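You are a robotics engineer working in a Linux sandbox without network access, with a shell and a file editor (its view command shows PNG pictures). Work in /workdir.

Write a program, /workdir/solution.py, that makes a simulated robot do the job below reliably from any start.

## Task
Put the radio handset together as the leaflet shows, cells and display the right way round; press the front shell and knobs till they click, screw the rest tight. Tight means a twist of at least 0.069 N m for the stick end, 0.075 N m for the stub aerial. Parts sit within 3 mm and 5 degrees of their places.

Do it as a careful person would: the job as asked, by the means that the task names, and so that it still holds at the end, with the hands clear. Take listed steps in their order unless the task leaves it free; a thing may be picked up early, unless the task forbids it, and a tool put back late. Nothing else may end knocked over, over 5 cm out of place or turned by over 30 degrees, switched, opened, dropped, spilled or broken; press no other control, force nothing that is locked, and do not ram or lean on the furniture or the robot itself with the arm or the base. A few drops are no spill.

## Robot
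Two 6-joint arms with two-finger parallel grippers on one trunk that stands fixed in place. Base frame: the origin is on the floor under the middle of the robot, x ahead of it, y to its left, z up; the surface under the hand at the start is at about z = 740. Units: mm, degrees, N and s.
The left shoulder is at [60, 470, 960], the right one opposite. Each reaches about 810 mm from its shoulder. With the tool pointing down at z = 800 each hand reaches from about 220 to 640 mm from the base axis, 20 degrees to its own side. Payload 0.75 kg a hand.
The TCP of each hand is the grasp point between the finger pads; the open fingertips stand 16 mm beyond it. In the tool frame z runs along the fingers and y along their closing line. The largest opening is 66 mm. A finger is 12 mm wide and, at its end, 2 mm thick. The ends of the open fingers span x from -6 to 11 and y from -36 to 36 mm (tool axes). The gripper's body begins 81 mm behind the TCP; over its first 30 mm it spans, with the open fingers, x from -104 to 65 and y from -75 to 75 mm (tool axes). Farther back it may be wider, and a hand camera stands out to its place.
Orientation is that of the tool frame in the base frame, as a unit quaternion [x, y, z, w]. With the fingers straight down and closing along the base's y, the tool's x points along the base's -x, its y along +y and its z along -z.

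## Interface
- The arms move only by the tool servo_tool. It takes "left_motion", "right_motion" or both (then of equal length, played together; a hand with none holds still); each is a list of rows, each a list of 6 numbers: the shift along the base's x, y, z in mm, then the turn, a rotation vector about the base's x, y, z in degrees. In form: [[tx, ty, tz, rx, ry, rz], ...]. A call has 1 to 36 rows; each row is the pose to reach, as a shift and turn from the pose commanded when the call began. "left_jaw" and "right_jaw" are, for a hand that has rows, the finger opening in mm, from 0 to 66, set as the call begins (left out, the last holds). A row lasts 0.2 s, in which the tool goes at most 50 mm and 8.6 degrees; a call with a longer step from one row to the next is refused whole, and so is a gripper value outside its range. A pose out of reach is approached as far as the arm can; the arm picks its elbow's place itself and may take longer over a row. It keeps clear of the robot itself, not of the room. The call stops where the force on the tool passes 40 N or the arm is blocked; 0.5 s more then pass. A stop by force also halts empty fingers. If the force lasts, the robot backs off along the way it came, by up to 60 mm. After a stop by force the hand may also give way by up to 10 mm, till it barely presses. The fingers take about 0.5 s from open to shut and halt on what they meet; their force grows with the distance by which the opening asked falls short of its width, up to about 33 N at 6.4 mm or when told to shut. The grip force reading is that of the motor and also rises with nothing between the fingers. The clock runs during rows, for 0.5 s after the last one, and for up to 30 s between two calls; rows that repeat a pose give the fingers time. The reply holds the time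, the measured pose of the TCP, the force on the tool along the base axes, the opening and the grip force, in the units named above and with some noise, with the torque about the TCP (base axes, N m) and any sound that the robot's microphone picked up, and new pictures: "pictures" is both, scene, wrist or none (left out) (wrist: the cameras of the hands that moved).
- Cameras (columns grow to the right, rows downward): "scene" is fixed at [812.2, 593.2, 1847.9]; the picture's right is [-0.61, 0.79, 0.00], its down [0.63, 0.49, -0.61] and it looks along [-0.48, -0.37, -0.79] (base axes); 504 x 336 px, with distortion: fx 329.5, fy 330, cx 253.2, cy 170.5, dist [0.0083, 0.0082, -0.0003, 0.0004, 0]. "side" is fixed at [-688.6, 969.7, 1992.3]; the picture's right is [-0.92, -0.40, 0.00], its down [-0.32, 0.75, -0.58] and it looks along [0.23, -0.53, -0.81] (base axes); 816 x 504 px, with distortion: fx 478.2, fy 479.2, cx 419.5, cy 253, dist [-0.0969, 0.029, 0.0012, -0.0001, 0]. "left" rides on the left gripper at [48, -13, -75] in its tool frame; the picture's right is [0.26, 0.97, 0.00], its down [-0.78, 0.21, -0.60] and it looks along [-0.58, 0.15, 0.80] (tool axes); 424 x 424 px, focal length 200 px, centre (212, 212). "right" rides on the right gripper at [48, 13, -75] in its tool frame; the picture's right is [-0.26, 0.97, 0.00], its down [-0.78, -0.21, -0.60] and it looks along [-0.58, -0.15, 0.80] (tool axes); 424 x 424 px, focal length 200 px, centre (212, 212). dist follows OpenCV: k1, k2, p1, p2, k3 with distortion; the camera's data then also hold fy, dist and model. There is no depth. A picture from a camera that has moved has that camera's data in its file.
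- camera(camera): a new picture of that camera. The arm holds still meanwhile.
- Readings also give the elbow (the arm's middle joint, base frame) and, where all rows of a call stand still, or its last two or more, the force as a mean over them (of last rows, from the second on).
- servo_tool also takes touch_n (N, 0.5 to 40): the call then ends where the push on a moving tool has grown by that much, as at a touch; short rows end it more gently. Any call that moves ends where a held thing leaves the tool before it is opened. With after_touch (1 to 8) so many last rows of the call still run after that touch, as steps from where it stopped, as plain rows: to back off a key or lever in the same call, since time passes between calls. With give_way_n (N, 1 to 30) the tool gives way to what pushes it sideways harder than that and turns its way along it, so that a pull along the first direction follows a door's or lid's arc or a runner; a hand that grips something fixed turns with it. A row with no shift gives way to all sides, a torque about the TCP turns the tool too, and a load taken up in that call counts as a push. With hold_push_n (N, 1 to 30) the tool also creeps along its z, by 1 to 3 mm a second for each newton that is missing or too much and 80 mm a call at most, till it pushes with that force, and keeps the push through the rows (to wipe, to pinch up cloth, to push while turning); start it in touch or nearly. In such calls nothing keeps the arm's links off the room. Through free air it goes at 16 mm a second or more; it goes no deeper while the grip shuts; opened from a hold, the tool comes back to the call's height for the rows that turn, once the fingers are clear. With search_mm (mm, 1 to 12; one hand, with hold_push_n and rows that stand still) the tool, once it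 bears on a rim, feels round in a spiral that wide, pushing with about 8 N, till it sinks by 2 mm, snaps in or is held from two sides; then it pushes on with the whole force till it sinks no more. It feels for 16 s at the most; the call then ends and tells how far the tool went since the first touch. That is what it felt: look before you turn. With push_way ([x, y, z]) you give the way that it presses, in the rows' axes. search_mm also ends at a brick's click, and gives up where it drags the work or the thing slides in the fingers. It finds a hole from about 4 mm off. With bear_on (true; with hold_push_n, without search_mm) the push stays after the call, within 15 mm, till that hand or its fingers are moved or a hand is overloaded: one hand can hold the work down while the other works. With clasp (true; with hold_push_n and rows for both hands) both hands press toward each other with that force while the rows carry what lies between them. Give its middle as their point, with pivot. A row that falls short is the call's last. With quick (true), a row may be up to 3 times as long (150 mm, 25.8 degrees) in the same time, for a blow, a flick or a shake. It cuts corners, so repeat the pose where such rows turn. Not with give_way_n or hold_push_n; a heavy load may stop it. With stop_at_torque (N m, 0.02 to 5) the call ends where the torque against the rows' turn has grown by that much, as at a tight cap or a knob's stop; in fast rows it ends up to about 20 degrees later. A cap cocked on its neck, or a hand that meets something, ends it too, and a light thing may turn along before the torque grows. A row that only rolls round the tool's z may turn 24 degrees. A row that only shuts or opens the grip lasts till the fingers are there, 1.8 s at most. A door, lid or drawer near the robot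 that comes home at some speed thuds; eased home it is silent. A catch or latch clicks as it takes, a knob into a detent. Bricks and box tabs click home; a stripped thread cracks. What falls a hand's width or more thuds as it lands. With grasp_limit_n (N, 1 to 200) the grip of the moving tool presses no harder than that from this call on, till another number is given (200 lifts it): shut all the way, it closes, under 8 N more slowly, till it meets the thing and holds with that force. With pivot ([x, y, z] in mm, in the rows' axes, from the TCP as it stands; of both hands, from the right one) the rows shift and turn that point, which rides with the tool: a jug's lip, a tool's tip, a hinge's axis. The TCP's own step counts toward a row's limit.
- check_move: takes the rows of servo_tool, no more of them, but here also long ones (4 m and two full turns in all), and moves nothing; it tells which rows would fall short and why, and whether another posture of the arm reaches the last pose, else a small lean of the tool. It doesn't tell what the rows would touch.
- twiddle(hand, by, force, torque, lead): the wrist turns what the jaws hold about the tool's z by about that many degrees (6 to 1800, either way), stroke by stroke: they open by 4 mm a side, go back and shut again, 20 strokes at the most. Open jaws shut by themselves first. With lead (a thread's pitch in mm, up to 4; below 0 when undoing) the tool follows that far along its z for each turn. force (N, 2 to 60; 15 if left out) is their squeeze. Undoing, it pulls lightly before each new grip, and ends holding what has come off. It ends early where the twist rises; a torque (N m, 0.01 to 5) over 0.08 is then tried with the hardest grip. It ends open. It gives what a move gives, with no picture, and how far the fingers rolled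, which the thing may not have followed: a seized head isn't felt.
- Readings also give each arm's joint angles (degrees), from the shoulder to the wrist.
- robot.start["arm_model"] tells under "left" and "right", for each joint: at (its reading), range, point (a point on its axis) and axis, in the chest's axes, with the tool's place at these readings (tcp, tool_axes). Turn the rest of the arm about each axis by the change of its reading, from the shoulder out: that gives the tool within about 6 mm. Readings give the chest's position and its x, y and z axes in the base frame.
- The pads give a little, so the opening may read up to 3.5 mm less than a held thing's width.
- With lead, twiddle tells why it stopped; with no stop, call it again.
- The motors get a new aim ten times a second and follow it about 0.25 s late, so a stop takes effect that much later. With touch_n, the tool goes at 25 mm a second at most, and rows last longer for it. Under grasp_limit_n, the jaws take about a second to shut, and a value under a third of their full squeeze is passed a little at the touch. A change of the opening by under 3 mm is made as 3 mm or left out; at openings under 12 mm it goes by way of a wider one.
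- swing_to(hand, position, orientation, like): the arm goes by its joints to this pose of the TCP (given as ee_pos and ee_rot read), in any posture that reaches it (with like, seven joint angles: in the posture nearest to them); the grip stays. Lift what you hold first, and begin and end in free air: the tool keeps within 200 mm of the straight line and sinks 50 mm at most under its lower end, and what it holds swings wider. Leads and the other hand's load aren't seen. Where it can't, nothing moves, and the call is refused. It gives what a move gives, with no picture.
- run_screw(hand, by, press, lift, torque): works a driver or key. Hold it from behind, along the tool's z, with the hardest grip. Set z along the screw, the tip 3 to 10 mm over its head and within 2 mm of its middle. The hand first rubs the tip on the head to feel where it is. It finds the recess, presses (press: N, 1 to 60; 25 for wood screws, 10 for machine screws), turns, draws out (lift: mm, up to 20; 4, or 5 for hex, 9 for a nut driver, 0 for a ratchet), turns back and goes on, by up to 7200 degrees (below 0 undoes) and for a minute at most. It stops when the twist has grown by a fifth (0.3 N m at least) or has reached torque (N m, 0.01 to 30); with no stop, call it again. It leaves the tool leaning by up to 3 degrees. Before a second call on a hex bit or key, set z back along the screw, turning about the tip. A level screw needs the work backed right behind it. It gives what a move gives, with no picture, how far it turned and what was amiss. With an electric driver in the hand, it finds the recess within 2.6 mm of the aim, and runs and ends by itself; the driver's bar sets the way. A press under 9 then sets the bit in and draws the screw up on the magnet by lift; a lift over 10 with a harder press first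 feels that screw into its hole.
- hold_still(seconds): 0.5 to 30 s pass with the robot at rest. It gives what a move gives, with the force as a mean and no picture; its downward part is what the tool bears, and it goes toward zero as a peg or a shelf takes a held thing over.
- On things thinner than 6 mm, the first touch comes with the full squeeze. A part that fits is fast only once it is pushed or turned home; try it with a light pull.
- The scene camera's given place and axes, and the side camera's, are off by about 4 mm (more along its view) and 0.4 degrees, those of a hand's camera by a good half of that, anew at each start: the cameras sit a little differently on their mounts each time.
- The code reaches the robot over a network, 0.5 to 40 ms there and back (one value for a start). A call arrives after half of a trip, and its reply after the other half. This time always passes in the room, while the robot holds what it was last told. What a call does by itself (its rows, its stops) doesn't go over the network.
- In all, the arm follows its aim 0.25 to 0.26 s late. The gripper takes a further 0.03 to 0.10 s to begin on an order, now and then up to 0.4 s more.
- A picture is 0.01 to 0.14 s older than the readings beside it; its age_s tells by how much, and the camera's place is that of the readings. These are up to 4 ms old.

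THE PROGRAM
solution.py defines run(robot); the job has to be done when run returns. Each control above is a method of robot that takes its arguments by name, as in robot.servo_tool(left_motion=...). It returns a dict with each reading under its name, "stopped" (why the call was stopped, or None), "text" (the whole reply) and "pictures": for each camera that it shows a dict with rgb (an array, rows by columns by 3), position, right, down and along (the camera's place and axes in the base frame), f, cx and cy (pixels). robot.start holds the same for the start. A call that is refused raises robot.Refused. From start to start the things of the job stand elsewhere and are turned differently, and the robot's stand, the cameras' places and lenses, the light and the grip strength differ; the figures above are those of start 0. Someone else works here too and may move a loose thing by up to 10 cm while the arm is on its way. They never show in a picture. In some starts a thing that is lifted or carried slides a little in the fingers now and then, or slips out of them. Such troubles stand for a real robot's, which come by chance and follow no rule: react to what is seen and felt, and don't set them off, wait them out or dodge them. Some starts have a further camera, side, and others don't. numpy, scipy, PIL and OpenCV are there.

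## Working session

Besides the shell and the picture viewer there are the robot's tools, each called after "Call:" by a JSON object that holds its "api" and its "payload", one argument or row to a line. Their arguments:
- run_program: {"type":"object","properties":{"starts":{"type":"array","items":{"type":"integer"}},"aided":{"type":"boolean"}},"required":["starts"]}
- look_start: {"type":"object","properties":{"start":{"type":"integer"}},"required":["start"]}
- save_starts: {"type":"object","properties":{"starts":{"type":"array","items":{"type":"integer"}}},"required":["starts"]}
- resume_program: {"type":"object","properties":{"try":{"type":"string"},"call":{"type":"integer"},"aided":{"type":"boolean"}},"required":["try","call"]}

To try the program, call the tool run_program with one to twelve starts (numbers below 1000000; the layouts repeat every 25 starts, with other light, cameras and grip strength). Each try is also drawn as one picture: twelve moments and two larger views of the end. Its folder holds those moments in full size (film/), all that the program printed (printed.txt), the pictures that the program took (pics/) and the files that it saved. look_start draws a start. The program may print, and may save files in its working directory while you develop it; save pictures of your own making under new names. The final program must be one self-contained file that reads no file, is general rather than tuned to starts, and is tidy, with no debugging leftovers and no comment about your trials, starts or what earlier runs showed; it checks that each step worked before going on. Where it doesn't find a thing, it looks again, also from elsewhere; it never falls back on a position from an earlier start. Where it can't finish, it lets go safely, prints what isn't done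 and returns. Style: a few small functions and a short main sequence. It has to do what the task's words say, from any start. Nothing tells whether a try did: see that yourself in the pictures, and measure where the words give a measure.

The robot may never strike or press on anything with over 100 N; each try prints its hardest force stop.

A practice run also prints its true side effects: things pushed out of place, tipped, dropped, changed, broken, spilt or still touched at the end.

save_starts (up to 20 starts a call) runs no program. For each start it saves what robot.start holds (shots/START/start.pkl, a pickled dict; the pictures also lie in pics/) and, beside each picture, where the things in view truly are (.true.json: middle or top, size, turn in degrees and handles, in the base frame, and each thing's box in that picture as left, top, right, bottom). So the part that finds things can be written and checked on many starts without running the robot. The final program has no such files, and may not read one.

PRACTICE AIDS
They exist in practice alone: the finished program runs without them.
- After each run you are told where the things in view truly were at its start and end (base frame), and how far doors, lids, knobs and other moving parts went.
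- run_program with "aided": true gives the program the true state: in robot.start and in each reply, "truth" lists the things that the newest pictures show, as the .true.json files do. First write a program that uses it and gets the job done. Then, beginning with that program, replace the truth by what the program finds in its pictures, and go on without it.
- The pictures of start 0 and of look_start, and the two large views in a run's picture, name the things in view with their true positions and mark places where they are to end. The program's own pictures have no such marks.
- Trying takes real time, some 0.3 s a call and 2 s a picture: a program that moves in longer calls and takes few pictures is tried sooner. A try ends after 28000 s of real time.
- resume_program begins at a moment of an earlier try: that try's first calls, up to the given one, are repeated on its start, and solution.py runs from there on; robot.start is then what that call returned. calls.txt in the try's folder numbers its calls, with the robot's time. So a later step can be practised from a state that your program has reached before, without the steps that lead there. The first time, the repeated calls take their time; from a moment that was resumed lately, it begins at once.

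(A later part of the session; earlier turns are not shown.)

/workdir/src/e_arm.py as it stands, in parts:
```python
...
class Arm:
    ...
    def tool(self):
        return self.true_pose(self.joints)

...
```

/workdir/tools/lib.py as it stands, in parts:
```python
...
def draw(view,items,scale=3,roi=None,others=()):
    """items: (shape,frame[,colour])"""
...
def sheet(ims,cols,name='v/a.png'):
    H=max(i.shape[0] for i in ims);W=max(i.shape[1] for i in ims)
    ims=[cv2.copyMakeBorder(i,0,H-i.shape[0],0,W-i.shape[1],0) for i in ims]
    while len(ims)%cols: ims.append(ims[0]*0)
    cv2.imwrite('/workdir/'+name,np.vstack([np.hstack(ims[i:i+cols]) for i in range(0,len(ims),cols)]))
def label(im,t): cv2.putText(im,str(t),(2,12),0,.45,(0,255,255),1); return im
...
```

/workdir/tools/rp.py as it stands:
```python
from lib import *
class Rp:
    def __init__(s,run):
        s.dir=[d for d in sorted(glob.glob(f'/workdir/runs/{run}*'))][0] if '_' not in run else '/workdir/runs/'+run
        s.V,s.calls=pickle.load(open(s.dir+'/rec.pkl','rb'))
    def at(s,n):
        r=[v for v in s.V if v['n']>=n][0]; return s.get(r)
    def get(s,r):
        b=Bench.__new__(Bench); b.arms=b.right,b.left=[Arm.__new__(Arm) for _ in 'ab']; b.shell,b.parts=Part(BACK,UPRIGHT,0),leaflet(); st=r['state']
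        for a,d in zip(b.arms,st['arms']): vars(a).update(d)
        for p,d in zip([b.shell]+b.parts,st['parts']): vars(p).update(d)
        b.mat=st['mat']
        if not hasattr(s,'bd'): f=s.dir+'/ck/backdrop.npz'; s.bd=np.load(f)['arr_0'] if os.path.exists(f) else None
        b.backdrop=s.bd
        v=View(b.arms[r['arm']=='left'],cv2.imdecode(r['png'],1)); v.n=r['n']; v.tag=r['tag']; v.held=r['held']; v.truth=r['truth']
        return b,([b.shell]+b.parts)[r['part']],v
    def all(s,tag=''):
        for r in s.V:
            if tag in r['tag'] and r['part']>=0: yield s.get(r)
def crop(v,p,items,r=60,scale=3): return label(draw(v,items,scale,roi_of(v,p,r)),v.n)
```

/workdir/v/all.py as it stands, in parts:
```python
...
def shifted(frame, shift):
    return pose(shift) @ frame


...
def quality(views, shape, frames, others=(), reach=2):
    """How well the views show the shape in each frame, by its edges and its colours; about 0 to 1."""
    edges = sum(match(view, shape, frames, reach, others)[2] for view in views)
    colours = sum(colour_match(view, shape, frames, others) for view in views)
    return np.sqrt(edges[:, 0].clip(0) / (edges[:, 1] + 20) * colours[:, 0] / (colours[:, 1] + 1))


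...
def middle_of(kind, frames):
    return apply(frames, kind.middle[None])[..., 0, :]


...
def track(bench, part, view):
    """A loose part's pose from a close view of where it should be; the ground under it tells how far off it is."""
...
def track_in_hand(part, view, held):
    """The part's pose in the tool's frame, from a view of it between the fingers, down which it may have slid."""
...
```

```bash
cd /workdir && cat tools/lib.py | sed -n 1,95p; awk '/== part 11/,/== part 13/' runs/030_start201/log.txt | cut -c1-190 | head -80
```

```text
import os; os.environ['OPENBLAS_NUM_THREADS']='1'
import glob,pickle,sys,time
exec(compile(''.join(open(f).read() for f in sorted(glob.glob('/workdir/src/*.py'))),'/workdir/v/all.py','exec'))
open('/workdir/v/all.py','w').write(''.join(open(f).read() for f in sorted(glob.glob('/workdir/src/*.py'))))
np.set_printoptions(linewidth=220,suppress=True,precision=2)
def draw(view,items,scale=3,roi=None,others=()):
    """items: (shape,frame[,colour])"""
    im=view.rgb[...,::-1]; x0,y0,x1,y1=roi if roi is not None else (0,0,424,424)
    M=np.array([[scale,0,(-x0+.5)*scale-.5],[0,scale,(-y0+.5)*scale-.5]])
    im=cv2.warpAffine(np.ascontiguousarray(im),M,(int((x1-x0)*scale),int((y1-y0)*scale)),flags=cv2.INTER_CUBIC)
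    for it in items:
        which,index,border,origin,lever,tangent,middle=outline(view,it[0],it[1][None],others) if it[0] is not FINGER else fo(view,it[1])
        for u in view.pixels(origin+lever)[0]@M[:,:2].T+M[:,2]:
            if abs(u).max()<1e4: cv2.circle(im,tuple((u*16).astype(int)),10,it[2] if len(it)>2 else (255,255,0),-1,cv2.LINE_AA,4)
    return im
def fo(view,f):
    p=apply(f,FINGER.points); return 0,0,0,p,p*0,0,0
def roi_of(view,p,r):
    u,d=view.pixels(np.array(p,float)); return (u[0]-r,u[1]-r,u[0]+r,u[1]+r)
def sheet(ims,cols,name='v/a.png'):
    H=max(i.shape[0] for i in ims);W=max(i.shape[1] for i in ims)
    ims=[cv2.copyMakeBorder(i,0,H-i.shape[0],0,W-i.shape[1],0) for i in ims]
    while len(ims)%cols: ims.append(ims[0]*0)
    cv2.imwrite('/workdir/'+name,np.vstack([np.hstack(ims[i:i+cols]) for i in range(0,len(ims),cols)]))
def label(im,t): cv2.putText(im,str(t),(2,12),0,.45,(0,255,255),1); return im
class Stub:
    def __init__(s,start): s.start=start
def load(path,tags=None):
    L=pickle.load(open('/workdir/runs/'+path+'/log.pkl','rb')); T=None
    if isinstance(L,tuple): L,T=L
    first=[r for r in L if 'left_ee_pos' in r][0]
    arms=[Arm(Stub(first),h) for h in('right','left')]; V=[]
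    for i,r in enumerate(L):
        if r.get('pictures') and 'hand' in r and 'left_ee_pos' in r and r['hand'] in r['pictures']:
            a=arms[r['hand']=='left']; a.read(r); v=View(a,r['pictures'][r['hand']]['rgb']); v.tag=r.get('tag',''); v.i=i; v.truth=r.get('truth'); V.append(v)
    if T is None:
        T=[]
        for r in L:
            for t in r.get('truth') or []:
                if 'centre' in t and not any(u['name']==t['name'] and norm(np.subtract(u['centre'],t['centre']))<5 for u in T): T.append(t)
    return arms,V,T
def setup(arms,V):
    S=[v for v in V if v.tag=='survey']
    for a in arms: balance_white(a,S)
    for v in S: v.develop()
    mat=find_mat(S); mat=pose((np.round((mat[0,3]-10)/50)*50+10,np.round((mat[1,3]-30)/50)*50+30,754))
    for a in arms:
        calibrate(a,[v for v in S if v.arm is a],mat,(70,50,35,24,16,10,6,4,3,2,2,2))
        if len(V)>len(S): calibrate(a,[v for v in V if v.arm is a and v.tag in('survey','back') and not v.develop()],mat,(3,2,2,2))
    for v in V: v.develop()
    return mat
def section(B,frame,axis,span,us,zs,s=12,shape=None,gain=1,gamma=.8):
    """edges running along axis (0:x,1:y) over span; picture of (other axis, z)"""
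    U=np.arange(*us,2/s); Zs=np.arange(zs[1],zs[0],-2/s); acc=0;ws=0
    G=np.dstack(np.meshgrid(U,Zs))
    for v in B:
        t=cv2.GaussianBlur(tones(v.rgb),(0,0),.4); gx=cv2.Sobel(t,-1,1,0)/8; gy=cv2.Sobel(t,-1,0,1)/8; a=0;m=0;ls=np.linspace(*span,7)
        for l in ls:
            P=np.zeros(G.shape[:2]+(3,)); P[...,axis]=l; P[...,1-axis]=G[...,0]; P[...,2]=G[...,1]
            Pw=apply(frame,P.reshape(-1,3)).reshape(P.shape); u,d=v.pixels(Pw); n=unit(v.pixels(Pw+frame[:3,axis])[0]-u)[...,::-1]*(1,-1); u=u.astype(np.float32)
            a=a+(cv2.remap(gx,u,None,1)*n[...,:1]+cv2.remap(gy,u,None,1)*n[...,1:])/7
            m=m+cv2.resize(v.shows(Pw[::10,::10],margin=2).astype(np.float32),P.shape[1::-1])/7
        w=(m>.99)*np.minimum(1,100/d)**3; acc=acc+np.tanh(norm(a)*6)*w; ws=ws+w
    e=acc/(ws+.3); im=(np.clip(e/np.percentile(e,99.8)*gain,0,1)**1.6*255).astype(np.uint8); im=cv2.applyColorMap(cv2.resize(im,None,fx=2,fy=2),cv2.COLORMAP_INFERNO)
    for u in range(int(np.ceil(us[0]/5)*5),int(us[1]),5): x=int((u-us[0])*s); cv2.line(im,(x,0),(x,6),(255,255,0)); cv2.putText(im,str(u),(x-8,18),0,.38,(255,255,0),1)
    for z in range(int(np.ceil(zs[0]/5)*5),int(zs[1]),5): y=int((zs[1]-z)*s); cv2.putText(im,str(z),(0,y+4),0,.38,(255,255,0),1); im[y,::6]=(255,255,0)
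    return im
def cal23():
    arms,V,T=load('012_start23'); mat,E=pickle.load(open('/workdir/v/cal23.pkl','rb'))
    for a,e in zip(arms,E): a.errors=e; balance_white(a,[v for v in V if v.tag=='survey'])
    for v in V: v.develop()
    return arms,V,T,mat

def calibrated(name):
    arms,V,T=load(name); f='/workdir/runs/'+name+'/cal.pkl'
    if os.path.exists(f):
        mat,E=pickle.load(open(f,'rb'))
        for a,(e,w) in zip(arms,E): a.errors,a.white_balance=e,w
        for v in V: v.develop()
    else: mat=setup(arms,V); pickle.dump((mat,[(a.errors,a.white_balance) for a in arms]),open(f,'wb'))
    return arms,V,T,mat
ALL=[f'011_start{s}' for s in range(100,112)]
def more23(arms):
    L=pickle.load(open('/workdir/runs/008_start23/log.pkl','rb')); L=L[0] if isinstance(L,tuple) else L; V=[]
    for r in L:
        for h,p in (r.get('pictures') or {}).items():
            if h in('left','right') and 'left_ee_pos' in r:
                a=arms[h=='left']; a.read(r); v=View(a,p['rgb']); v.tag=r.get('tag',''); V.append(v)
    return V
def ortho(v,frame,xs,ys,z,s=5):
    G=np.dstack(np.meshgrid(np.arange(xs[0],xs[1],1/s),np.arange(ys[1],ys[0],-1/s))); P=apply(frame,np.dstack([G,G[...,:1]*0+z]).reshape(-1,3)).reshape(G.shape[:2]+(3,))
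    im=cv2.remap(np.ascontiguousarray(v.rgb[...,::-1]),v.pixels(P)[0].astype(np.float32),None,cv2.INTER_CUBIC)
    for x in range(int(np.ceil(xs[0]/10)*10),int(xs[1]),10): u=int((x-xs[0])*s); im[::10,u]=(255,0,255); cv2.putText(im,str(x),(u-8,10),0,.35,(255,0,255))
    for y in range(int(np.ceil(ys[0]/10)*10),int(ys[1]),10): u=int((ys[1]-y)*s); im[u,::10]=(255,0,255); cv2.putText(im,str(y),(0,u+4),0,.35,(255,0,255))
    return im
[459] == part 11 red gimbal real 768s cpu 52s
[459]  plan right cost 28.5 final False w 7.0 open 17.0 tilt 36/50 from [ 732.  -264.7  749.5] tilt 14 to [447.9 129.  754. ] tilt 0
[461]   track [ 735.2 -263.9  747.1] tilt 12 moved [ 3.2  0.8 -2.4  0.4 -2.6  0.3] q 0.83 truth err [-0.8 -0.6 -0.6] tilt 13 yaw -141.0
[463]     move ['straddle'] [ 0.7  1.4  2.   0.1 -0.1  0.1] F [9.1, 3.2, -1.7] w 17.1
[464]     move ['straddle'] [ 0.4 -0.   3.2  0.1 -0.2  0. ] F [3.1, 0.7, -1.3] w 17.1
[465]     move ['straddle'] [ 0.5  0.5  1.9 -0.1  0.1 -0.1] F [-7.4, -2.2, 2.2] w 17.1
[467]     move ['lift'] [-4.  -1.  -5.2 -0.   1.  -0.3] F [1.3, 0.0, -3.3] w 5.7
[468]     move ['lift'] [-0.7 -0.4 -1.5 -0.5  0.4  0.2] F [-2.9, -0.5, 0.0] w 5.7
[469]     move ['lift'] [-2.1 -0.8 -3.4 -0.1  0.6 -0.4] F [1.8, 1.8, -2.5] w 5.7
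[471]     move ['put_down'] [-0.2  1.1  0.4 -0.  -0.  -0. ] F [-3.1, -6.8, 2.5] w 5.7
[473]     move ['let_go'] [-0.3  0.8  3.   0.5  0.1 -0.3] F [2.6, 6.5, -2.7] w 16.6
[474]     move ['let_go'] [-0.4  1.6  4.1  0.7  0.1  0. ] F [3.0, 8.4, -2.0] w 16.6
[474] == part 11 red gimbal real 794s cpu 53s
[474]  plan left cost 3.0 final True w 50.0 open 60.0 tilt 0/0 from [447.7 130.1 754. ] tilt 0 to [472.5 582.5 743.3] tilt 0
[477]   track [445.9 132.4 754. ] tilt 0 moved [-1.8  2.3  0.   0.1  0.   3.3] q 0.72 truth err [-0.   3.4 -0.2] tilt 0 yaw -117.0
[479]     move ['straddle'] [-0.2 -0.3  0.5 -0.1  0.2 -0. ] F [1.5, -0.4, 2.5] w 59.8
[480]     move ['straddle'] [-0.3  0.3  0.5 -0.   0.1  0.1] F [0.4, -0.7, 1.2] w 59.8
[482]     move ['lift'] [-0.7 -0.2 -1.9  0.   0.  -0.1] F [0.4, -0.3, -3.4] w 49.0
[483]     move ['lift'] [-0.2  1.5 -1.5  0.1  0.2 -0.1] F [-0.5, -0.1, -3.0] w 49.0
[485]   in hand moved [-2.6 -0.9  6.6  0.6 -5.3 -0.5]
[485]   handset moved [ 0.3  0.5 -0.1  0.   0.1  0.1]
[486]     move ['sinks_in'] [-0.3  0.4 -0.4  0.1 -0.  -0.3] F [-3.9, -2.1, 0.1] w 49.0
[487]     move ['sinks_in'] [-1.3 -0.8 -0.3 -0.2  0.2 -0.1] F [-1.3, 0.3, 7.0] w 49.0
[488]     move ['sinks_in'] [ 0.4  0.1  4.   0.1 -0.1  0.2] F [-2.7, -0.9, 12.5] w 49.0
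[488]   sinks True [-0.8 -0.7  3.  -0.1  0.1  0.1]
[490]     move ['let_go'] [ 0.2  0.4  0.   0.1  0.  -0.1] F [-0.2, -0.4, -3.1] w 60.0
[491]     move ['let_go'] [ 0.  -0.3  0.7 -0.   0.1 -0.1] F [-0.6, 0.2, -2.0] w 60.0
[493]   handset moved [-0.  -0.3  0.  -0.5 -0.3 -0. ]
[493]   shows seated True truth err [ 0.5  5.  -9.4] tilt 0 yaw -91.0
[493] == part 12 blue gimbal real 825s cpu 54s
[493]  plan right cost 33.0 final False w 7.0 open 17.0 tilt 47/65 from [ 720.1 -159.7  751.6] tilt 19 to [447.9 129.  754. ] tilt 0
[495]   track [ 722.3 -158.9  750.1] tilt 19 moved [ 2.2  0.7 -1.5  1.4  0.5 -1.5] q 0.84 truth err [ 0.5 -0.7  0.4] tilt 18 yaw 19.0
[497]     move ['straddle'] [-1.   0.8 -0.9  0.2  0.  -0.2] F [-8.0, -4.0, 2.2] w 16.6
[498]     move ['straddle'] [-0.2 -0.3  0.6 -0.2 -0.3  0.1] F [-3.2, -2.2, 1.4] w 16.6
[500]     move ['lift'] [-1.1  0.4  0.1  0.2  0.1  0.1] F [8.6, 3.2, -3.6] w 5.7
[501]     move ['lift'] [ 0.7 -0.1  3.5  0.3 -0.3 -0.1] F [2.8, 1.3, -3.4] w 5.7
[503]     move ['put_down'] [ 0.2 -0.1  0.8  0.2  0.3 -0. ] F [-0.8, -3.9, 2.9] w 5.7
[505]     move ['let_go'] [-0.4 -0.1  0.7  0.3  0.2 -0.2] F [3.2, 4.8, -3.0] w 16.6
[506]     move ['let_go'] [-0.7 -1.5  0.9  0.4  0.1 -0.1] F [1.8, 4.8, -2.3] w 16.6
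[506] == part 12 blue gimbal real 846s cpu 54s
[506]  plan left cost 3.0 final True w 50.0 open 60.0 tilt 0/1 from [448. 129. 754.] tilt 0 to [471.6 478.8 743.9] tilt 1
[509]   track [448.7 129.5 755.2] tilt 2 moved [ 0.7  0.6  1.2  0.8 -2.3 -0.7] q 0.76 truth err [0.7 0.2 0.9] tilt 0 yaw 29.0
[511]     move ['straddle'] [-1.1 -0.  -0.9 -0.1  0.1 -0.1] F [0.7, -0.3, 1.2] w 60.0
[512]     move ['straddle'] [-0.2  1.1 -2.1  0.1  0.2  0.3] F [-1.7, 0.9, 0.6] w 60.0
[513]     move ['straddle'] [ 1.   0.2 -0.  -0.  -0.1 -0.2] F [0.0, 1.1, -2.4] w 60.0
[515]     move ['lift'] [-0.7  0.6 -1.   0.2  0.2  0. ] F [0.2, 0.6, -2.9] w 49.0
[516]     move ['lift'] [-1.5 -0.  -0.7  0.2  0.2  0.1] F [-0.8, 0.4, -3.3] w 49.0
[518]   in hand moved [ 1.1 -0.2  2.8 -0.1  0.1 -0.2]
[518]   handset moved [-0.4 -0.  -0.   0.  -0.  -0.1]
[519]     move ['sinks_in'] [-0.4 -0.2 -0.4  0.2  0.1 -0.2] F [-0.2, 0.8, 0.8] w 49.0
[520]     move ['sinks_in'] [ 0.6  0.1  1.   0.1 -0.2 -0.2] F [0.8, -0.3, 8.2] w 49.0
[521]     move ['sinks_in'] [ 0.2  0.   5.1  0.  -0.1  0. ] F [-3.5, 0.5, 13.9] w 49.0
[521]   sinks True [ 0.8  0.1  4.1  0.1 -0.2 -0.2]
[523]     move ['let_go'] [ 0.9 -0.2 -0.1 -0.1 -0.2 -0. ] F [-0.7, 0.5, -3.2] w 60.0
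[524]     move ['let_go'] [ 0.1 -0.2  0.6 -0.   0.  -0. ] F [-0.9, -0.4, -2.4] w 60.0
[526]   handset moved [ 0.4 -0.  -0.1  0.1  0.2  0. ]
[526]   shows seated True truth err [-2.5 -1.1 -4.8] tilt 10 yaw -90.0
[526] == part 13 front shell real 876s cpu 56s
```

```bash
cd /workdir && cat tools/inh.py; cat > tools/t11.py <<'E'
from rp import *
R=Rp('030_start201'); ims=[]
for n in (477,485,493,509,518,526):
    b,p,v=R.at(n); print(v.n,v.tag)
    if 'approach' in v.tag: f=track(b,p,v)
    elif 'check_seat' in v.tag: f=p.frame
    else: f=v.tool@track_in_hand(p,v,v.held)
    ims.append(label(draw(v,[(p.kind.shape,f)],1.3),v.n))
sheet(ims,3)
E
cd tools && python t11.py
```

```text
from rp import *
import lib
def variant(part, view, held, sp, starts=(0,)):
    lever = np.cross(view.tool[:3, :3].T, (view.tool @ held)[:3, 3] - pinch_point(view.tool)).T
    moves = np.block([[view.tool[:3, :3], lever], [np.zeros((3, 3)), view.tool[:3, :3]]]) * sp
    moves[:3, 3:] *= np.pi / 180
    fr = fit([view], part.kind.shape, raised(view.tool @ held, -np.array(starts,float)), inv(moves @ moves.T), (8, 6, 4, 3, 2, 2))[0]
    q=quality([view],part.kind.shape,fr)
    return inv(view.tool) @ fr[(q-.004*np.array(starts)).argmax()], q.max()
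VAR=[([1.5,.5,.8,.5,3,.5],(0,)),([1,.5,3,.5,3,.5],(0,)),([.6,.5,3,.5,2,.5],(0,)),([1,.5,1,.5,3,.5],(0,4,8)),([.6,.5,1.5,.5,2,.5],(0,4,8))]
if __name__=='__main__':
  R=[]
  for run in sys.argv[1:]:
    r=Rp(run); last=None; rows=[]
    for b,p,v in r.all('insert'):
        if p.seat.tobytes()==last: continue
        last=p.seat.tobytes(); v.shade=.8
        c=p.kind.shape.corners; mid=((c.max(0)+c.min(0))/2)[None]
        key=p.kind.name.split()[-1][:6]; key='radio' if 'radio' in p.kind.name else 'front' if 'front' in p.kind.name else key
        ts=[t for t in v.truth if key in t['name'] and 'centre' in t]
        if not ts: continue
        t=min(ts,key=lambda t:norm(apply(v.tool@v.held,mid)[0]-t['centre']))
        E=[apply(v.tool@h,mid)[0]-t['centre'] for h in [v.held]+[variant(p,v,v.held,*a)[0] for a in VAR]]
        rows.append((v.n,p.kind.name,E))
    A=np.array([x[2] for x in rows]); A[:,:,:2]-=np.median(A[:,1,:2],0); R.append(A)
    for (n,k,_),e in zip(rows,A):
        if abs(e[:,2]).max()>2.2 or norm(e[:,:2]).max()>2: print(run[-4:],n,k[:8].ljust(8),' | '.join('%4.1f %4.1f'%(norm(x[:2]),x[2]) for x in e))
  A=np.vstack(R); print('rms xy',np.sqrt((A[...,:2]**2).sum(-1).mean(0)),'z mean',A[...,2].mean(0),'sd',A[...,2].std(0))
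477 move_on/approach
485 move_on/insert
493 move_on/insert/check_seat
509 move_on/approach
518 move_on/insert
526 move_on/insert/check_seat
```

View /workdir/v/a.png

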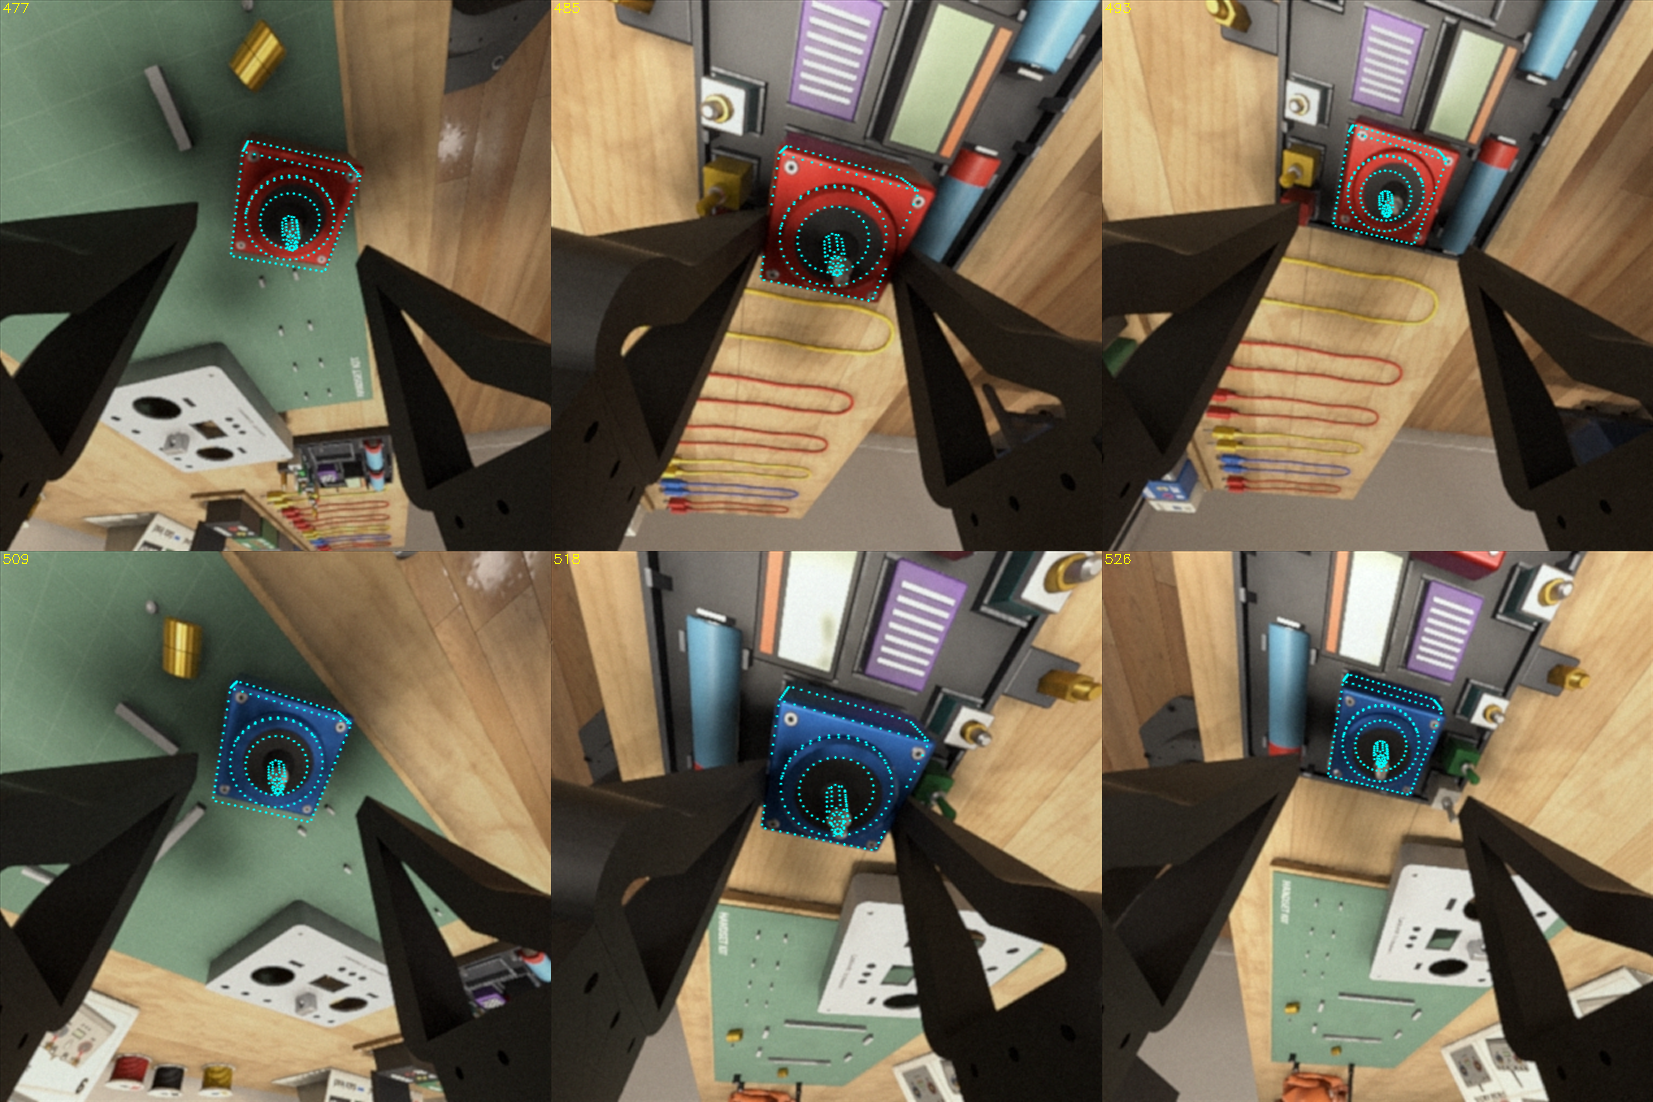

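```bash
cd /workdir && cat > tools/t11.py <<'E'
from rp import *
R=Rp('030_start201'); ims=[]
for n in (485,518):
    b,p,v=R.at(n); v.shade=.8
    f0=v.tool@v.held
    print(n, 'rows dz(tool), cols dx(tool)')
    xs=np.arange(-5,5.1,1); best=(0,None)
    for dz in range(-3,10,1):
        fr=shifted(f0,np.outer(xs,v.tool[:3,0])+dz*v.tool[:3,2])
        q=np.array([quality([v],p.kind.shape,f[None])[0] for f in fr]); print(dz,q)
        if q.max()>best[0]: best=(q.max(),fr[q.argmax()])
    for f in (f0,best[1],v.tool@track_in_hand(p,v,v.held)):
        ims.append(crop(v,middle_of(p.kind,f0)+(0,0,10),[(p.kind.shape,f)],85,3))
        print(quality([v],p.kind.shape,f[None]))
sheet(ims,3)
E
cd tools && python t11.py
```

```text
485 rows dz(tool), cols dx(tool)
-3 [0.34 0.44 0.44 0.43 0.44 0.44 0.41 0.57 0.52 0.59 0.66]
-2 [0.45 0.51 0.45 0.5  0.53 0.47 0.54 0.65 0.58 0.74 0.76]
-1 [0.4  0.44 0.44 0.41 0.49 0.45 0.52 0.55 0.64 0.86 0.57]
0 [0.36 0.44 0.44 0.34 0.47 0.45 0.45 0.51 0.78 0.78 0.35]
1 [0.42 0.37 0.41 0.37 0.45 0.38 0.49 0.62 0.73 0.61 0.26]
2 [0.41 0.35 0.38 0.41 0.42 0.35 0.59 0.7  0.56 0.46 0.27]
3 [0.42 0.37 0.32 0.44 0.36 0.38 0.64 0.63 0.53 0.37 0.22]
4 [0.39 0.36 0.34 0.46 0.38 0.55 0.56 0.57 0.55 0.31 0.23]
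5 [0.37 0.41 0.35 0.45 0.49 0.55 0.46 0.53 0.57 0.2  0.25]
6 [0.39 0.4  0.34 0.55 0.46 0.46 0.51 0.49 0.47 0.24 0.23]
7 [0.41 0.35 0.5  0.56 0.36 0.48 0.54 0.47 0.4  0.22 0.15]
8 [0.4  0.42 0.61 0.41 0.36 0.46 0.56 0.47 0.37 0.12 0.09]
9 [0.48 0.53 0.55 0.39 0.45 0.38 0.51 0.49 0.24 0.08 0.09]
[0.45]
[0.86]
[0.8]
518 rows dz(tool), cols dx(tool)
-3 [0.37 0.37 0.37 0.37 0.35 0.41 0.51 0.51 0.56 0.49 0.46]
-2 [0.43 0.37 0.36 0.39 0.37 0.46 0.48 0.55 0.58 0.53 0.55]
-1 [0.38 0.36 0.32 0.29 0.27 0.4  0.41 0.56 0.54 0.55 0.36]
0 [0.29 0.4  0.32 0.28 0.35 0.4  0.39 0.57 0.57 0.46 0.27]
1 [0.3  0.38 0.35 0.27 0.35 0.42 0.46 0.64 0.55 0.29 0.27]
2 [0.34 0.37 0.35 0.33 0.34 0.43 0.61 0.67 0.37 0.29 0.25]
3 [0.32 0.34 0.35 0.32 0.29 0.47 0.74 0.55 0.3  0.29 0.26]
4 [0.36 0.37 0.35 0.25 0.37 0.58 0.64 0.38 0.31 0.2  0.23]
5 [0.39 0.39 0.21 0.22 0.52 0.59 0.53 0.32 0.27 0.26 0.21]
6 [0.39 0.33 0.16 0.37 0.59 0.51 0.48 0.28 0.26 0.24 0.17]
7 [0.36 0.21 0.32 0.5  0.46 0.55 0.41 0.22 0.31 0.18 0.04]
8 [0.3  0.3  0.48 0.47 0.41 0.54 0.4  0.18 0.28 0.06 0.  ]
9 [0.35 0.49 0.44 0.43 0.42 0.51 0.3  0.21 0.23 0.   0.  ]
[0.4]
[0.74]
[0.73]
```

View /workdir/v/a.png

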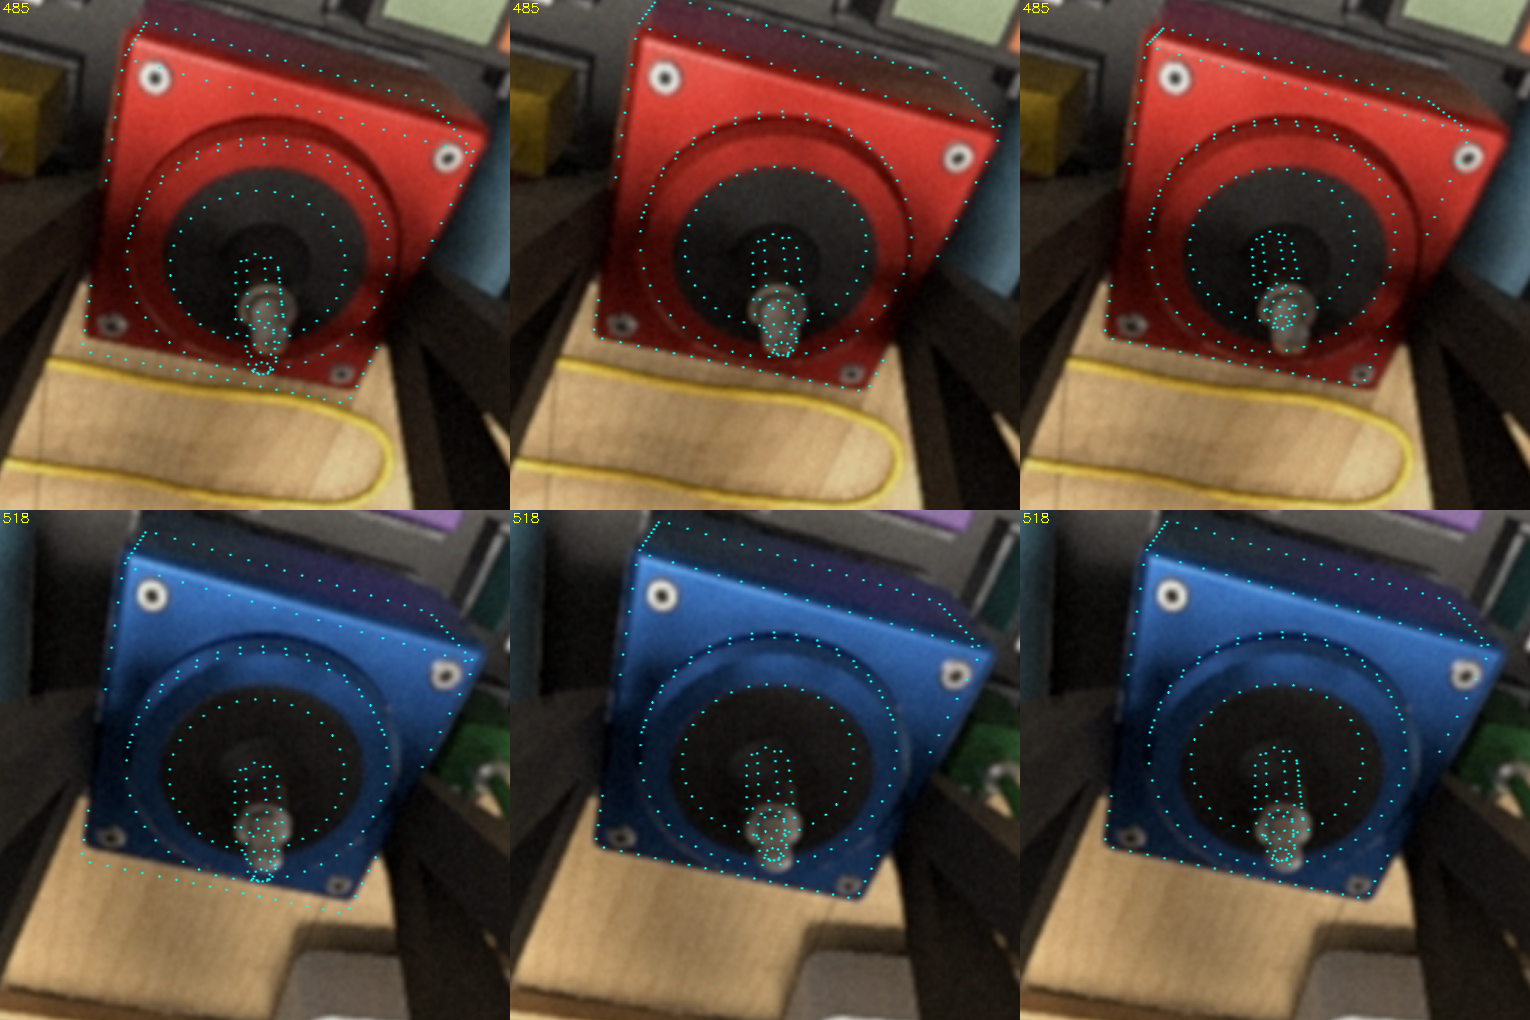

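```bash
cd /workdir && awk '/== part 6/,/END/' runs/030_start202/log.txt | cut -c1-170 | grep -v "let_go\|'lift'" | head -75; echo; awk '/== part 4/,/END/' runs/030_start207/log.txt | cut -c1-170 | grep -v "move \[" | head -40
```

```text
[208] == part 6 yellow toggle real 389s cpu 35s
[208]  plan left cost 0.3 final True w 14.0 open 24.0 tilt 0/0 from [281.9   5.  739.9] tilt 0 to [461.6 555.4 744. ] tilt 0
[210]   track [283.3   5.  740. ] tilt 0 moved [ 1.4 -0.   0.2 -0.4 -0.2 -1.5] q 0.86 truth err [ 1.3 -0.9 -0.3] tilt 0 yaw 135.0
[212]     move ['straddle'] [-0.3 -0.2 -0.5  0.3  0.3  0. ] F [-0.1, 0.0, 1.0] w 24.1
[213]     move ['straddle'] [ 0.4 -0.9  0.8  0.1  0.  -0.2] F [0.2, -0.6, 2.3] w 24.1
[218]   in hand moved [ 1.   0.2 -0.  -0.3  1.  -0.1]
[218]   handset moved [-0.3  0.7  0.  -0.3  0.   0.2]
[219]     move ['sinks_in'] [ 0.  -0.2 -0.3  0.2  0.1 -0.2] F [0.5, 0.7, 1.1] w 12.8
[220]     move ['sinks_in'] [ 1.4  0.2  5.1  0.2 -0.3 -0.2] F [-2.6, -0.7, 13.6] w 12.8
[220]   sinks False [ 1.4  0.2 10.6  0.2 -0.3 -0.2]
[221]     move ['insert'] [ 0.3 -0.5 -0.9 -0.2 -0.1 -0.4] F [0.3, -0.6, -1.8] w 12.8
[222]   in hand moved [ 0.4 -0.2 -0.8  0.2 -0.1  0. ]
[222]   handset moved [ 0.1 -0.  -0.1 -0.1 -0.  -0.1]
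[223]     move ['sinks_in'] [ 1.9 -0.1  0.5  0.2 -0.4 -0.3] F [-3.6, 0.4, 1.7] w 12.8
[224]     move ['sinks_in'] [ 0.1 -1.  -0.2 -0.2  0.   0.4] F [1.4, -1.3, 0.7] w 12.8
[225]     move ['sinks_in'] [-1.4  1.4 -0.   0.2  0.3 -0.3] F [4.4, -0.2, -2.4] w 12.8
[226]     move ['sinks_in'] [ 1.3  0.4  0.3 -0.1 -0.4  0.2] F [-3.1, 0.2, 1.2] w 12.8
[227]     move ['sinks_in'] [ 2.3  0.5  0.9 -0.1 -0.4  0.2] F [-1.5, 0.5, 1.8] w 12.8
[228]     move ['sinks_in'] [-0.9 -1.1 -0.2 -0.1  0.2  0.2] F [4.5, 1.3, -3.7] w 12.8
[229]     move ['sinks_in'] [ 0.6  0.6  0.4  0.2 -0.2 -0.3] F [-2.9, -1.4, 0.2] w 12.8
[230]     move ['sinks_in'] [ 1.6  1.5  6.2 -0.  -0.5  0.7] F [-1.5, -0.7, 15.9] w 12.8
[230]   sinks False [ 1.6  1.5 11.7 -0.  -0.5  0.7]
[231]     move ['insert'] [-0.1  0.2 -0.8 -0.1 -0.1 -0.3] F [-1.0, -0.1, -2.4] w 12.8
[232]   in hand moved [ 0.2 -0.2 -0.9 -0.  -1.7  0. ]
[232]   handset moved [ 0.  -0.1  0.1  0.  -0.1  0.1]
[233]     move ['sinks_in'] [-0.1  0.3  0.8  0.1  0.1 -0.1] F [-4.0, -0.4, 1.3] w 12.8
[234]     move ['sinks_in'] [ 2.   0.6  7.2  0.2 -0.6  0.1] F [-2.4, 0.0, 14.1] w 12.8
[234]   sinks False [ 2.   0.6 12.7  0.2 -0.6  0.1]
[235]     move ['insert'] [ 0.3 -0.2  0.2 -0.2 -0.1  0. ] F [-0.8, 0.7, -3.1] w 12.8
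[236]   in hand moved [ 0.2 -0.2 -1.   0.  -0.8 -0.1]
[236]   handset moved [-0.  -0.  -0.1 -0.1 -0.   0.1]
[237]     move ['sinks_in'] [ 0.  -0.3  0.7  0.1  0.2  0.1] F [-4.4, 0.0, 0.9] w 12.8
[238]     move ['sinks_in'] [ 2.9  0.   7.9  0.2 -0.7 -0. ] F [-3.0, -0.3, 16.4] w 12.8
[238]   sinks False [ 2.9  0.  13.4  0.2 -0.7 -0. ]
[239]     move ['insert'] [ 0.  -0.  -0.4 -0.   0.  -0.1] F [-0.5, -0.1, -3.0] w 12.8
[240]   in hand moved [ 0.2 -0.1 -0.7 -0.  -0.1 -0. ]
[240]   handset moved [ 0.3  0.2  0.2  0.1 -0.   0. ]
[241]     move ['sinks_in'] [ 0.8 -0.1  1.3  0.1 -0.2 -0.2] F [-3.1, 0.5, 3.4] w 12.8
[242]     move ['sinks_in'] [ 1.6 -0.1  1.4  0.1 -0.3  0.1] F [-2.3, -0.3, 3.2] w 12.8
[243]     move ['sinks_in'] [ 0.9 -0.1  1.4 -0.2 -0.2 -0.2] F [2.1, 0.1, 7.6] w 12.8
[244]     move ['sinks_in'] [ 0.8 -0.1  1.4 -0.2 -0.2 -0.2] F [1.0, 0.2, 8.8] w 12.8
[245]     move ['sinks_in'] [ 1.  -0.4  1.3  0.1 -0.2 -0.1] F [2.0, 1.4, 12.8] w 12.8
[246]     move ['sinks_in'] [ 1.  -0.4  1.3  0.1 -0.2  0.2] F [1.5, -0.8, 11.8] w 12.8
[247]     move ['sinks_in'] [ 1.1 -0.1  1.2 -0.2 -0.3  0. ] F [1.0, -1.1, 11.8] w 12.8
[248]     move ['sinks_in'] [ 2.5  0.3  8.4 -0.1 -0.8  0. ] F [-3.5, -1.0, 23.7] w 12.8
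[248]   sinks False [ 2.5  0.3 13.9 -0.1 -0.8  0. ]
[249]     move ['insert'] [-0.7 -0.1 -0.3 -0.1  0.   0.2] F [-0.2, 0.4, -2.0] w 12.8
[249] MISHAP move_on/insert it does not go into its seat
[249] == part 6 yellow toggle real 445s cpu 37s
[251]     move ['free_hands'] [ 0.8  1.2  2.4  0.2 -0.1 -0. ] F [-1.0, 4.1, 10.2] w 12.8
[257]   handset moved [-0.3 -0.2 -0.2 -0.2 -0.  -0. ]
[257] SEEK
[268]   found [284.3   5.5 743.3] tilt 2 False truth err [ 1.  -0.1  3. ] tilt 0 yaw 136.0
[268] == part 6 yellow toggle real 476s cpu 37s
[268]  plan left cost 0.4 final True w 14.0 open 24.0 tilt 2/0 from [284.3   5.5 743.3] tilt 2 to [461.6 556.2 744.4] tilt 0
[270]   track [287.4   6.7 740. ] tilt 0 moved [ 3.   1.3 -3.3  0.9 -1.5  0.4] q 0.83 truth err [ 3.4  0.7 -0.3] tilt 0 yaw 136.0
[272]     move ['straddle'] [-38.5 -23.9  80.1  24.5 -32.9  32.5] F [-1.1, 6.3, 3.0] w 23.5
[273]     move ['straddle'] [-37.7 -20.4  67.4  26.  -33.5  31.9] F [0.1, -2.6, 0.9] w 23.5
[274]     move ['straddle'] [-37.8 -22.3  78.3  25.  -33.3  32.6] F [-1.1, 6.7, 1.2] w 23.5
[275]     move ['straddle'] [-36.9 -22.   78.9  25.1 -33.7  32.6] F [-0.4, 1.7, 1.5] w 23.5
[276]     move ['straddle'] [-36.9 -21.9  78.8  25.1 -33.7  32.6] F [0.5, 0.5, 1.9] w 23.5
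[277]     move ['straddle'] [-37.4 -16.8  63.9  27.2 -34.3  32. ] F [1.0, -4.1, 0.1] w 23.5
[278]     move ['straddle'] [-37.2 -18.6  72.5  26.4 -34.2  32.3] F [-0.4, 6.5, 0.5] w 23.5
[280]     move ['straddle'] [-20.5   0.4   3.9  14.7 -16.8  14.4] F [2.4, -6.3, -1.8] w 23.5
[281]     move ['straddle'] [-15.7  -4.7  25.   12.5 -17.5  14.8] F [2.0, -6.0, -1.8] w 23.5
[282]     move ['straddle'] [-18.1  -0.7  12.2  13.7 -17.   14.4] F [1.0, -4.5, -0.4] w 23.5
[283]     move ['straddle'] [-14.   -3.9  24.5  11.9 -17.5  14.9] F [1.1, -5.5, -2.1] w 23.5
[284]     move ['straddle'] [-15.7   2.   11.4  13.5 -16.4  14.7] F [0.6, -5.5, -1.8] w 23.5
[285]     move ['straddle'] [-12.5  -2.3  25.   12.  -17.1  15.4] F [2.3, -6.3, -2.0] w 23.5
[286]     move ['straddle'] [-14.4   3.8  10.5  13.1 -16.1  14.9] F [1.1, -5.1, -1.1] w 23.5
[287] MISHAP move_on/take_hold the fingers are 0.0 mm apart
[287] == part 6 yellow toggle real 497s cpu 38s
[293] MISHAP recover/seek_handset/track_handset the handset is not where it was
[303] SEEK
[314]   found [292.2   5.2 739.2] tilt 0 False truth err [ 4.3 -6.8 -1.1] tilt 0 yaw 84.0

[140] == part 4 display real 276s cpu 28s
[140]  plan left cost 21.2 final False w 28.0 open 38.0 tilt 15/15 from [ 322.9 -108.4  754.5] tilt 0 to [308.2 360.6 740. ] tilt 0
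[142]   track [ 322.8 -107.7  754.2] tilt 0 moved [-0.1  0.7 -0.3 -0.4 -0.5  1.1] q 0.80 truth err [-2.2  1.4  0.7] tilt 0 yaw -63.0
[153] == part 4 display real 299s cpu 29s
[153]  plan left cost 1.2 final True w 40.0 open 50.0 tilt 0/0 from [309.6 361.1 740. ] tilt 0 to [439.4 486.6 743.8] tilt 0
[156]   track [309.3 360.6 767.1] tilt 180 moved [ -0.2  -0.5  27.1 -90.1 155.8   0.3] q 0.55 truth err [-1.7  0.7  0.6] tilt 0 yaw -150.0
[156]  plan left cost 15.0 final False w 40.0 open 50.0 tilt 30/40 from [309.3 360.6 767.1] tilt 180 to [314.5 371.5 762. ] tilt 110
[158] MISHAP move_on/approach/track it is not where it was
[158] == part 4 display real 312s cpu 29s
[160]   handset moved [ 0.1  0.2 -0.1  0.   0.4 -0. ]
[160] SEEK
[170]   found [186.3 287.8 759.5] tilt 90 False truth err [-115.5  -82.1    6.5] tilt 0 yaw -150.0
[170] == part 4 display real 332s cpu 33s
[170]  plan left cost 15.0 final False w 28.0 open 38.0 tilt 30/40 from [186.3 287.8 759.5] tilt 90 to [310.5 364.6 746.7] tilt 20
[172] MISHAP move_on/approach/track it is not where it was
[172] == part 4 display real 337s cpu 33s
[174]   handset moved [ 0.  -0.  -0.4  0.1  0.1 -0. ]
[174] SEEK
[238] stock [458.2 -19.4 754. ] []
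[238]   found [571.4 593.3 763.1] tilt 78 False truth err [261.6 246.5  12.8] tilt 0 yaw -150.0
[238] == part 4 display real 424s cpu 54s
[238]  plan left cost 23.6 final False w 28.0 open 38.0 tilt 28/15 from [571.4 593.3 763.1] tilt 78 to [394.9 372.2 759.6] tilt 90
[240]   track [556.9 605.4 759.6] tilt 90 moved [-14.6  12.1  -3.5 132.3 116.7  21.1] q 0.55 truth err [259.4 245.1   6.6] tilt 0 yaw -150.0
[240]  plan left cost 26.7 final False w 27.0 open 37.0 tilt 30/30 from [556.9 605.4 759.6] tilt 90 to [354.8 360.6 759.6] tilt 90
[242] MISHAP move_on/approach/track it is not where it was
[242] == part 4 display real 435s cpu 55s
[244]   handset moved [ 0.3 -0.1  0.3  0.  -0.4 -0. ]
[244] SEEK
[306] stock [458.2 -19.4 754. ] []
[306]   found [571.  593.2 762.6] tilt 80 False truth err [260.8 246.5  11.9] tilt 0 yaw -150.0
[306] == part 4 display real 520s cpu 79s
[306]  plan left cost 25.6 final False w 28.0 open 34.0 tilt 30/20 from [571.  593.2 762.6] tilt 80 to [394.9 372.2 759.6] tilt 90
[308]   track [570.8 594.2 760.1] tilt 80 moved [-0.1  1.  -2.5 -0.   1.5  4.3] q 0.32 truth err [259.7 247.6   9.5] tilt 0 yaw -150.0
[317]    STOP stopped in row 7 (left hand): the force on the tool passed its limit at 41 N (the readings are from after the stop); the commanded pose is now the mea
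[317] MISHAP move_on/straddle stopped in row 7 (left hand): the force on the tool passed its limit at 41 N (the readings are from after the stop); the commanded pose is n
[317] == part 4 display real 538s cpu 79s
[319]   handset moved [-0.   0.1 -0.2 -0.  -0.   0. ]
[319] SEEK
[381] stock [458.2 -19.4 754. ] []
[381]   found [571.3 591.4 764.7] tilt 79 False truth err [261.3 244.6  14.2] tilt 0 yaw -150.0
```

```bash
cd /workdir && cat > tools/t11.py <<'E'
from rp import *
R=Rp('030_start207'); ims=[]
for n in (142,156,158,162,164,166,168,170):
    b,p,v=R.at(n); print(v.n,v.tag)
    if n==156: f=p.frame
    if n==142: g=p.frame
    ims.append(label(draw(v,[(p.kind.shape,f if n>142 else g)],1),v.n))
    print(quality([v],p.kind.shape,(f if n>142 else g)[None]))
sheet(ims,4)
R=Rp('030_start202')
for c in R.calls:
    if 268<=c[0]<=275 or 286<c[0]<292 or c[0]>313: print(c[0],c[1],c[2],c[4].get('left_joint angles'),c[4].get('left_ee_pos'),len(c[3].get('left_motion',[])),c[4]['text'][:200] if c[0] in(269,272) else '')
E
cd tools && python t11.py
```

```text
142 move_on/approach
[0.62]
156 move_on/approach
[0.35]
158 move_on/approach
[0.32]
162 recover/seek/look_around
[0.35]
164 recover/seek/look_around
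[0.4]
166 recover/seek/look_around
[0.49]
168 recover/seek/look_around
[0.55]
170 recover/seek/look_around
[0.46]
268 camera recover/seek/look_around None None 0 
269 servo_tool move_on/approach/hover/travel [78.4, 69.6, 0.0, 20.1, -31.0, 117.3, 57.1] [252.7, -12.3, 857.6] 16 time_s: 480.6
left_ee_pos: [252.7, -12.3, 857.6]
left_ee_rot: [0.11, 0.933, 0.306, 0.156]
left_contact_force: [-1.4, 6.3, 0.6]
left_wrist_torque: [-0.1, 0.03, -0.06]
left_gripper_width: 65.8
left_grip
270 camera move_on/approach None None 0 
271 servo_tool move_on/straddle [78.3, 70.2, 0.0, 19.7, -31.0, 117.5, 56.7] [252.6, -11.2, 853.8] 4 
272 servo_tool move_on/straddle [78.3, 70.0, 0.0, 17.1, -31.3, 118.9, 56.1] [252.9, -14.1, 868.1] 27 time_s: 482.9
left_ee_pos: [252.9, -14.1, 868.1]
left_ee_rot: [0.107, 0.935, 0.3, 0.156]
left_contact_force: [-1.1, 6.3, 3.0]
left_wrist_torque: [-0.12, 0.04, -0.06]
left_gripper_width: 23.5
left_grip
273 servo_tool move_on/straddle [78.3, 70.3, 0.0, 19.5, -31.4, 117.9, 56.6] [253.7, -10.3, 855.4] 27 
274 servo_tool move_on/straddle [78.3, 70.0, 0.0, 17.7, -31.6, 118.9, 56.3] [253.7, -12.4, 866.3] 27 
275 servo_tool move_on/straddle [78.3, 70.1, 0.0, 17.5, -32.0, 119.0, 56.2] [254.6, -12.1, 866.9] 27 
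287 servo_tool move_on/take_hold [71.1, 50.4, 0.0, 66.9, -16.9, 74.3, 46.5] [275.1, 15.6, 779.7] 4 
288 servo_tool recover/free_hands [77.4, 62.1, 0.0, 42.8, -28.3, 103.1, 61.3] [257.9, 7.1, 816.1] 5 
289 servo_tool recover/free_hands/let_go [77.4, 62.2, 0.0, 42.8, -28.3, 103.1, 61.3] [257.8, 7.3, 816.0] 4 
290 servo_tool recover/free_hands/let_go [78.6, 69.9, 0.0, 28.2, -32.4, 113.9, 59.7] [254.3, 1.9, 824.0] 8 
291 servo_tool recover/free_hands/let_go [78.6, 70.5, 0.0, 28.0, -32.4, 114.7, 61.6] [252.9, 5.0, 820.1] 4 
314 camera recover/seek/look_around None None 0 
315 servo_tool move_on/approach/hover/travel [53.4, 67.2, 0.0, 15.6, 24.3, 110.2, 154.6] [326.1, -17.7, 880.8] 27 
316 servo_tool move_on/approach/hover/travel [54.0, 68.3, 0.0, 13.2, 21.6, 112.3, 143.8] [327.0, -13.3, 879.0] 27 
317 camera move_on/approach None None 0 
```

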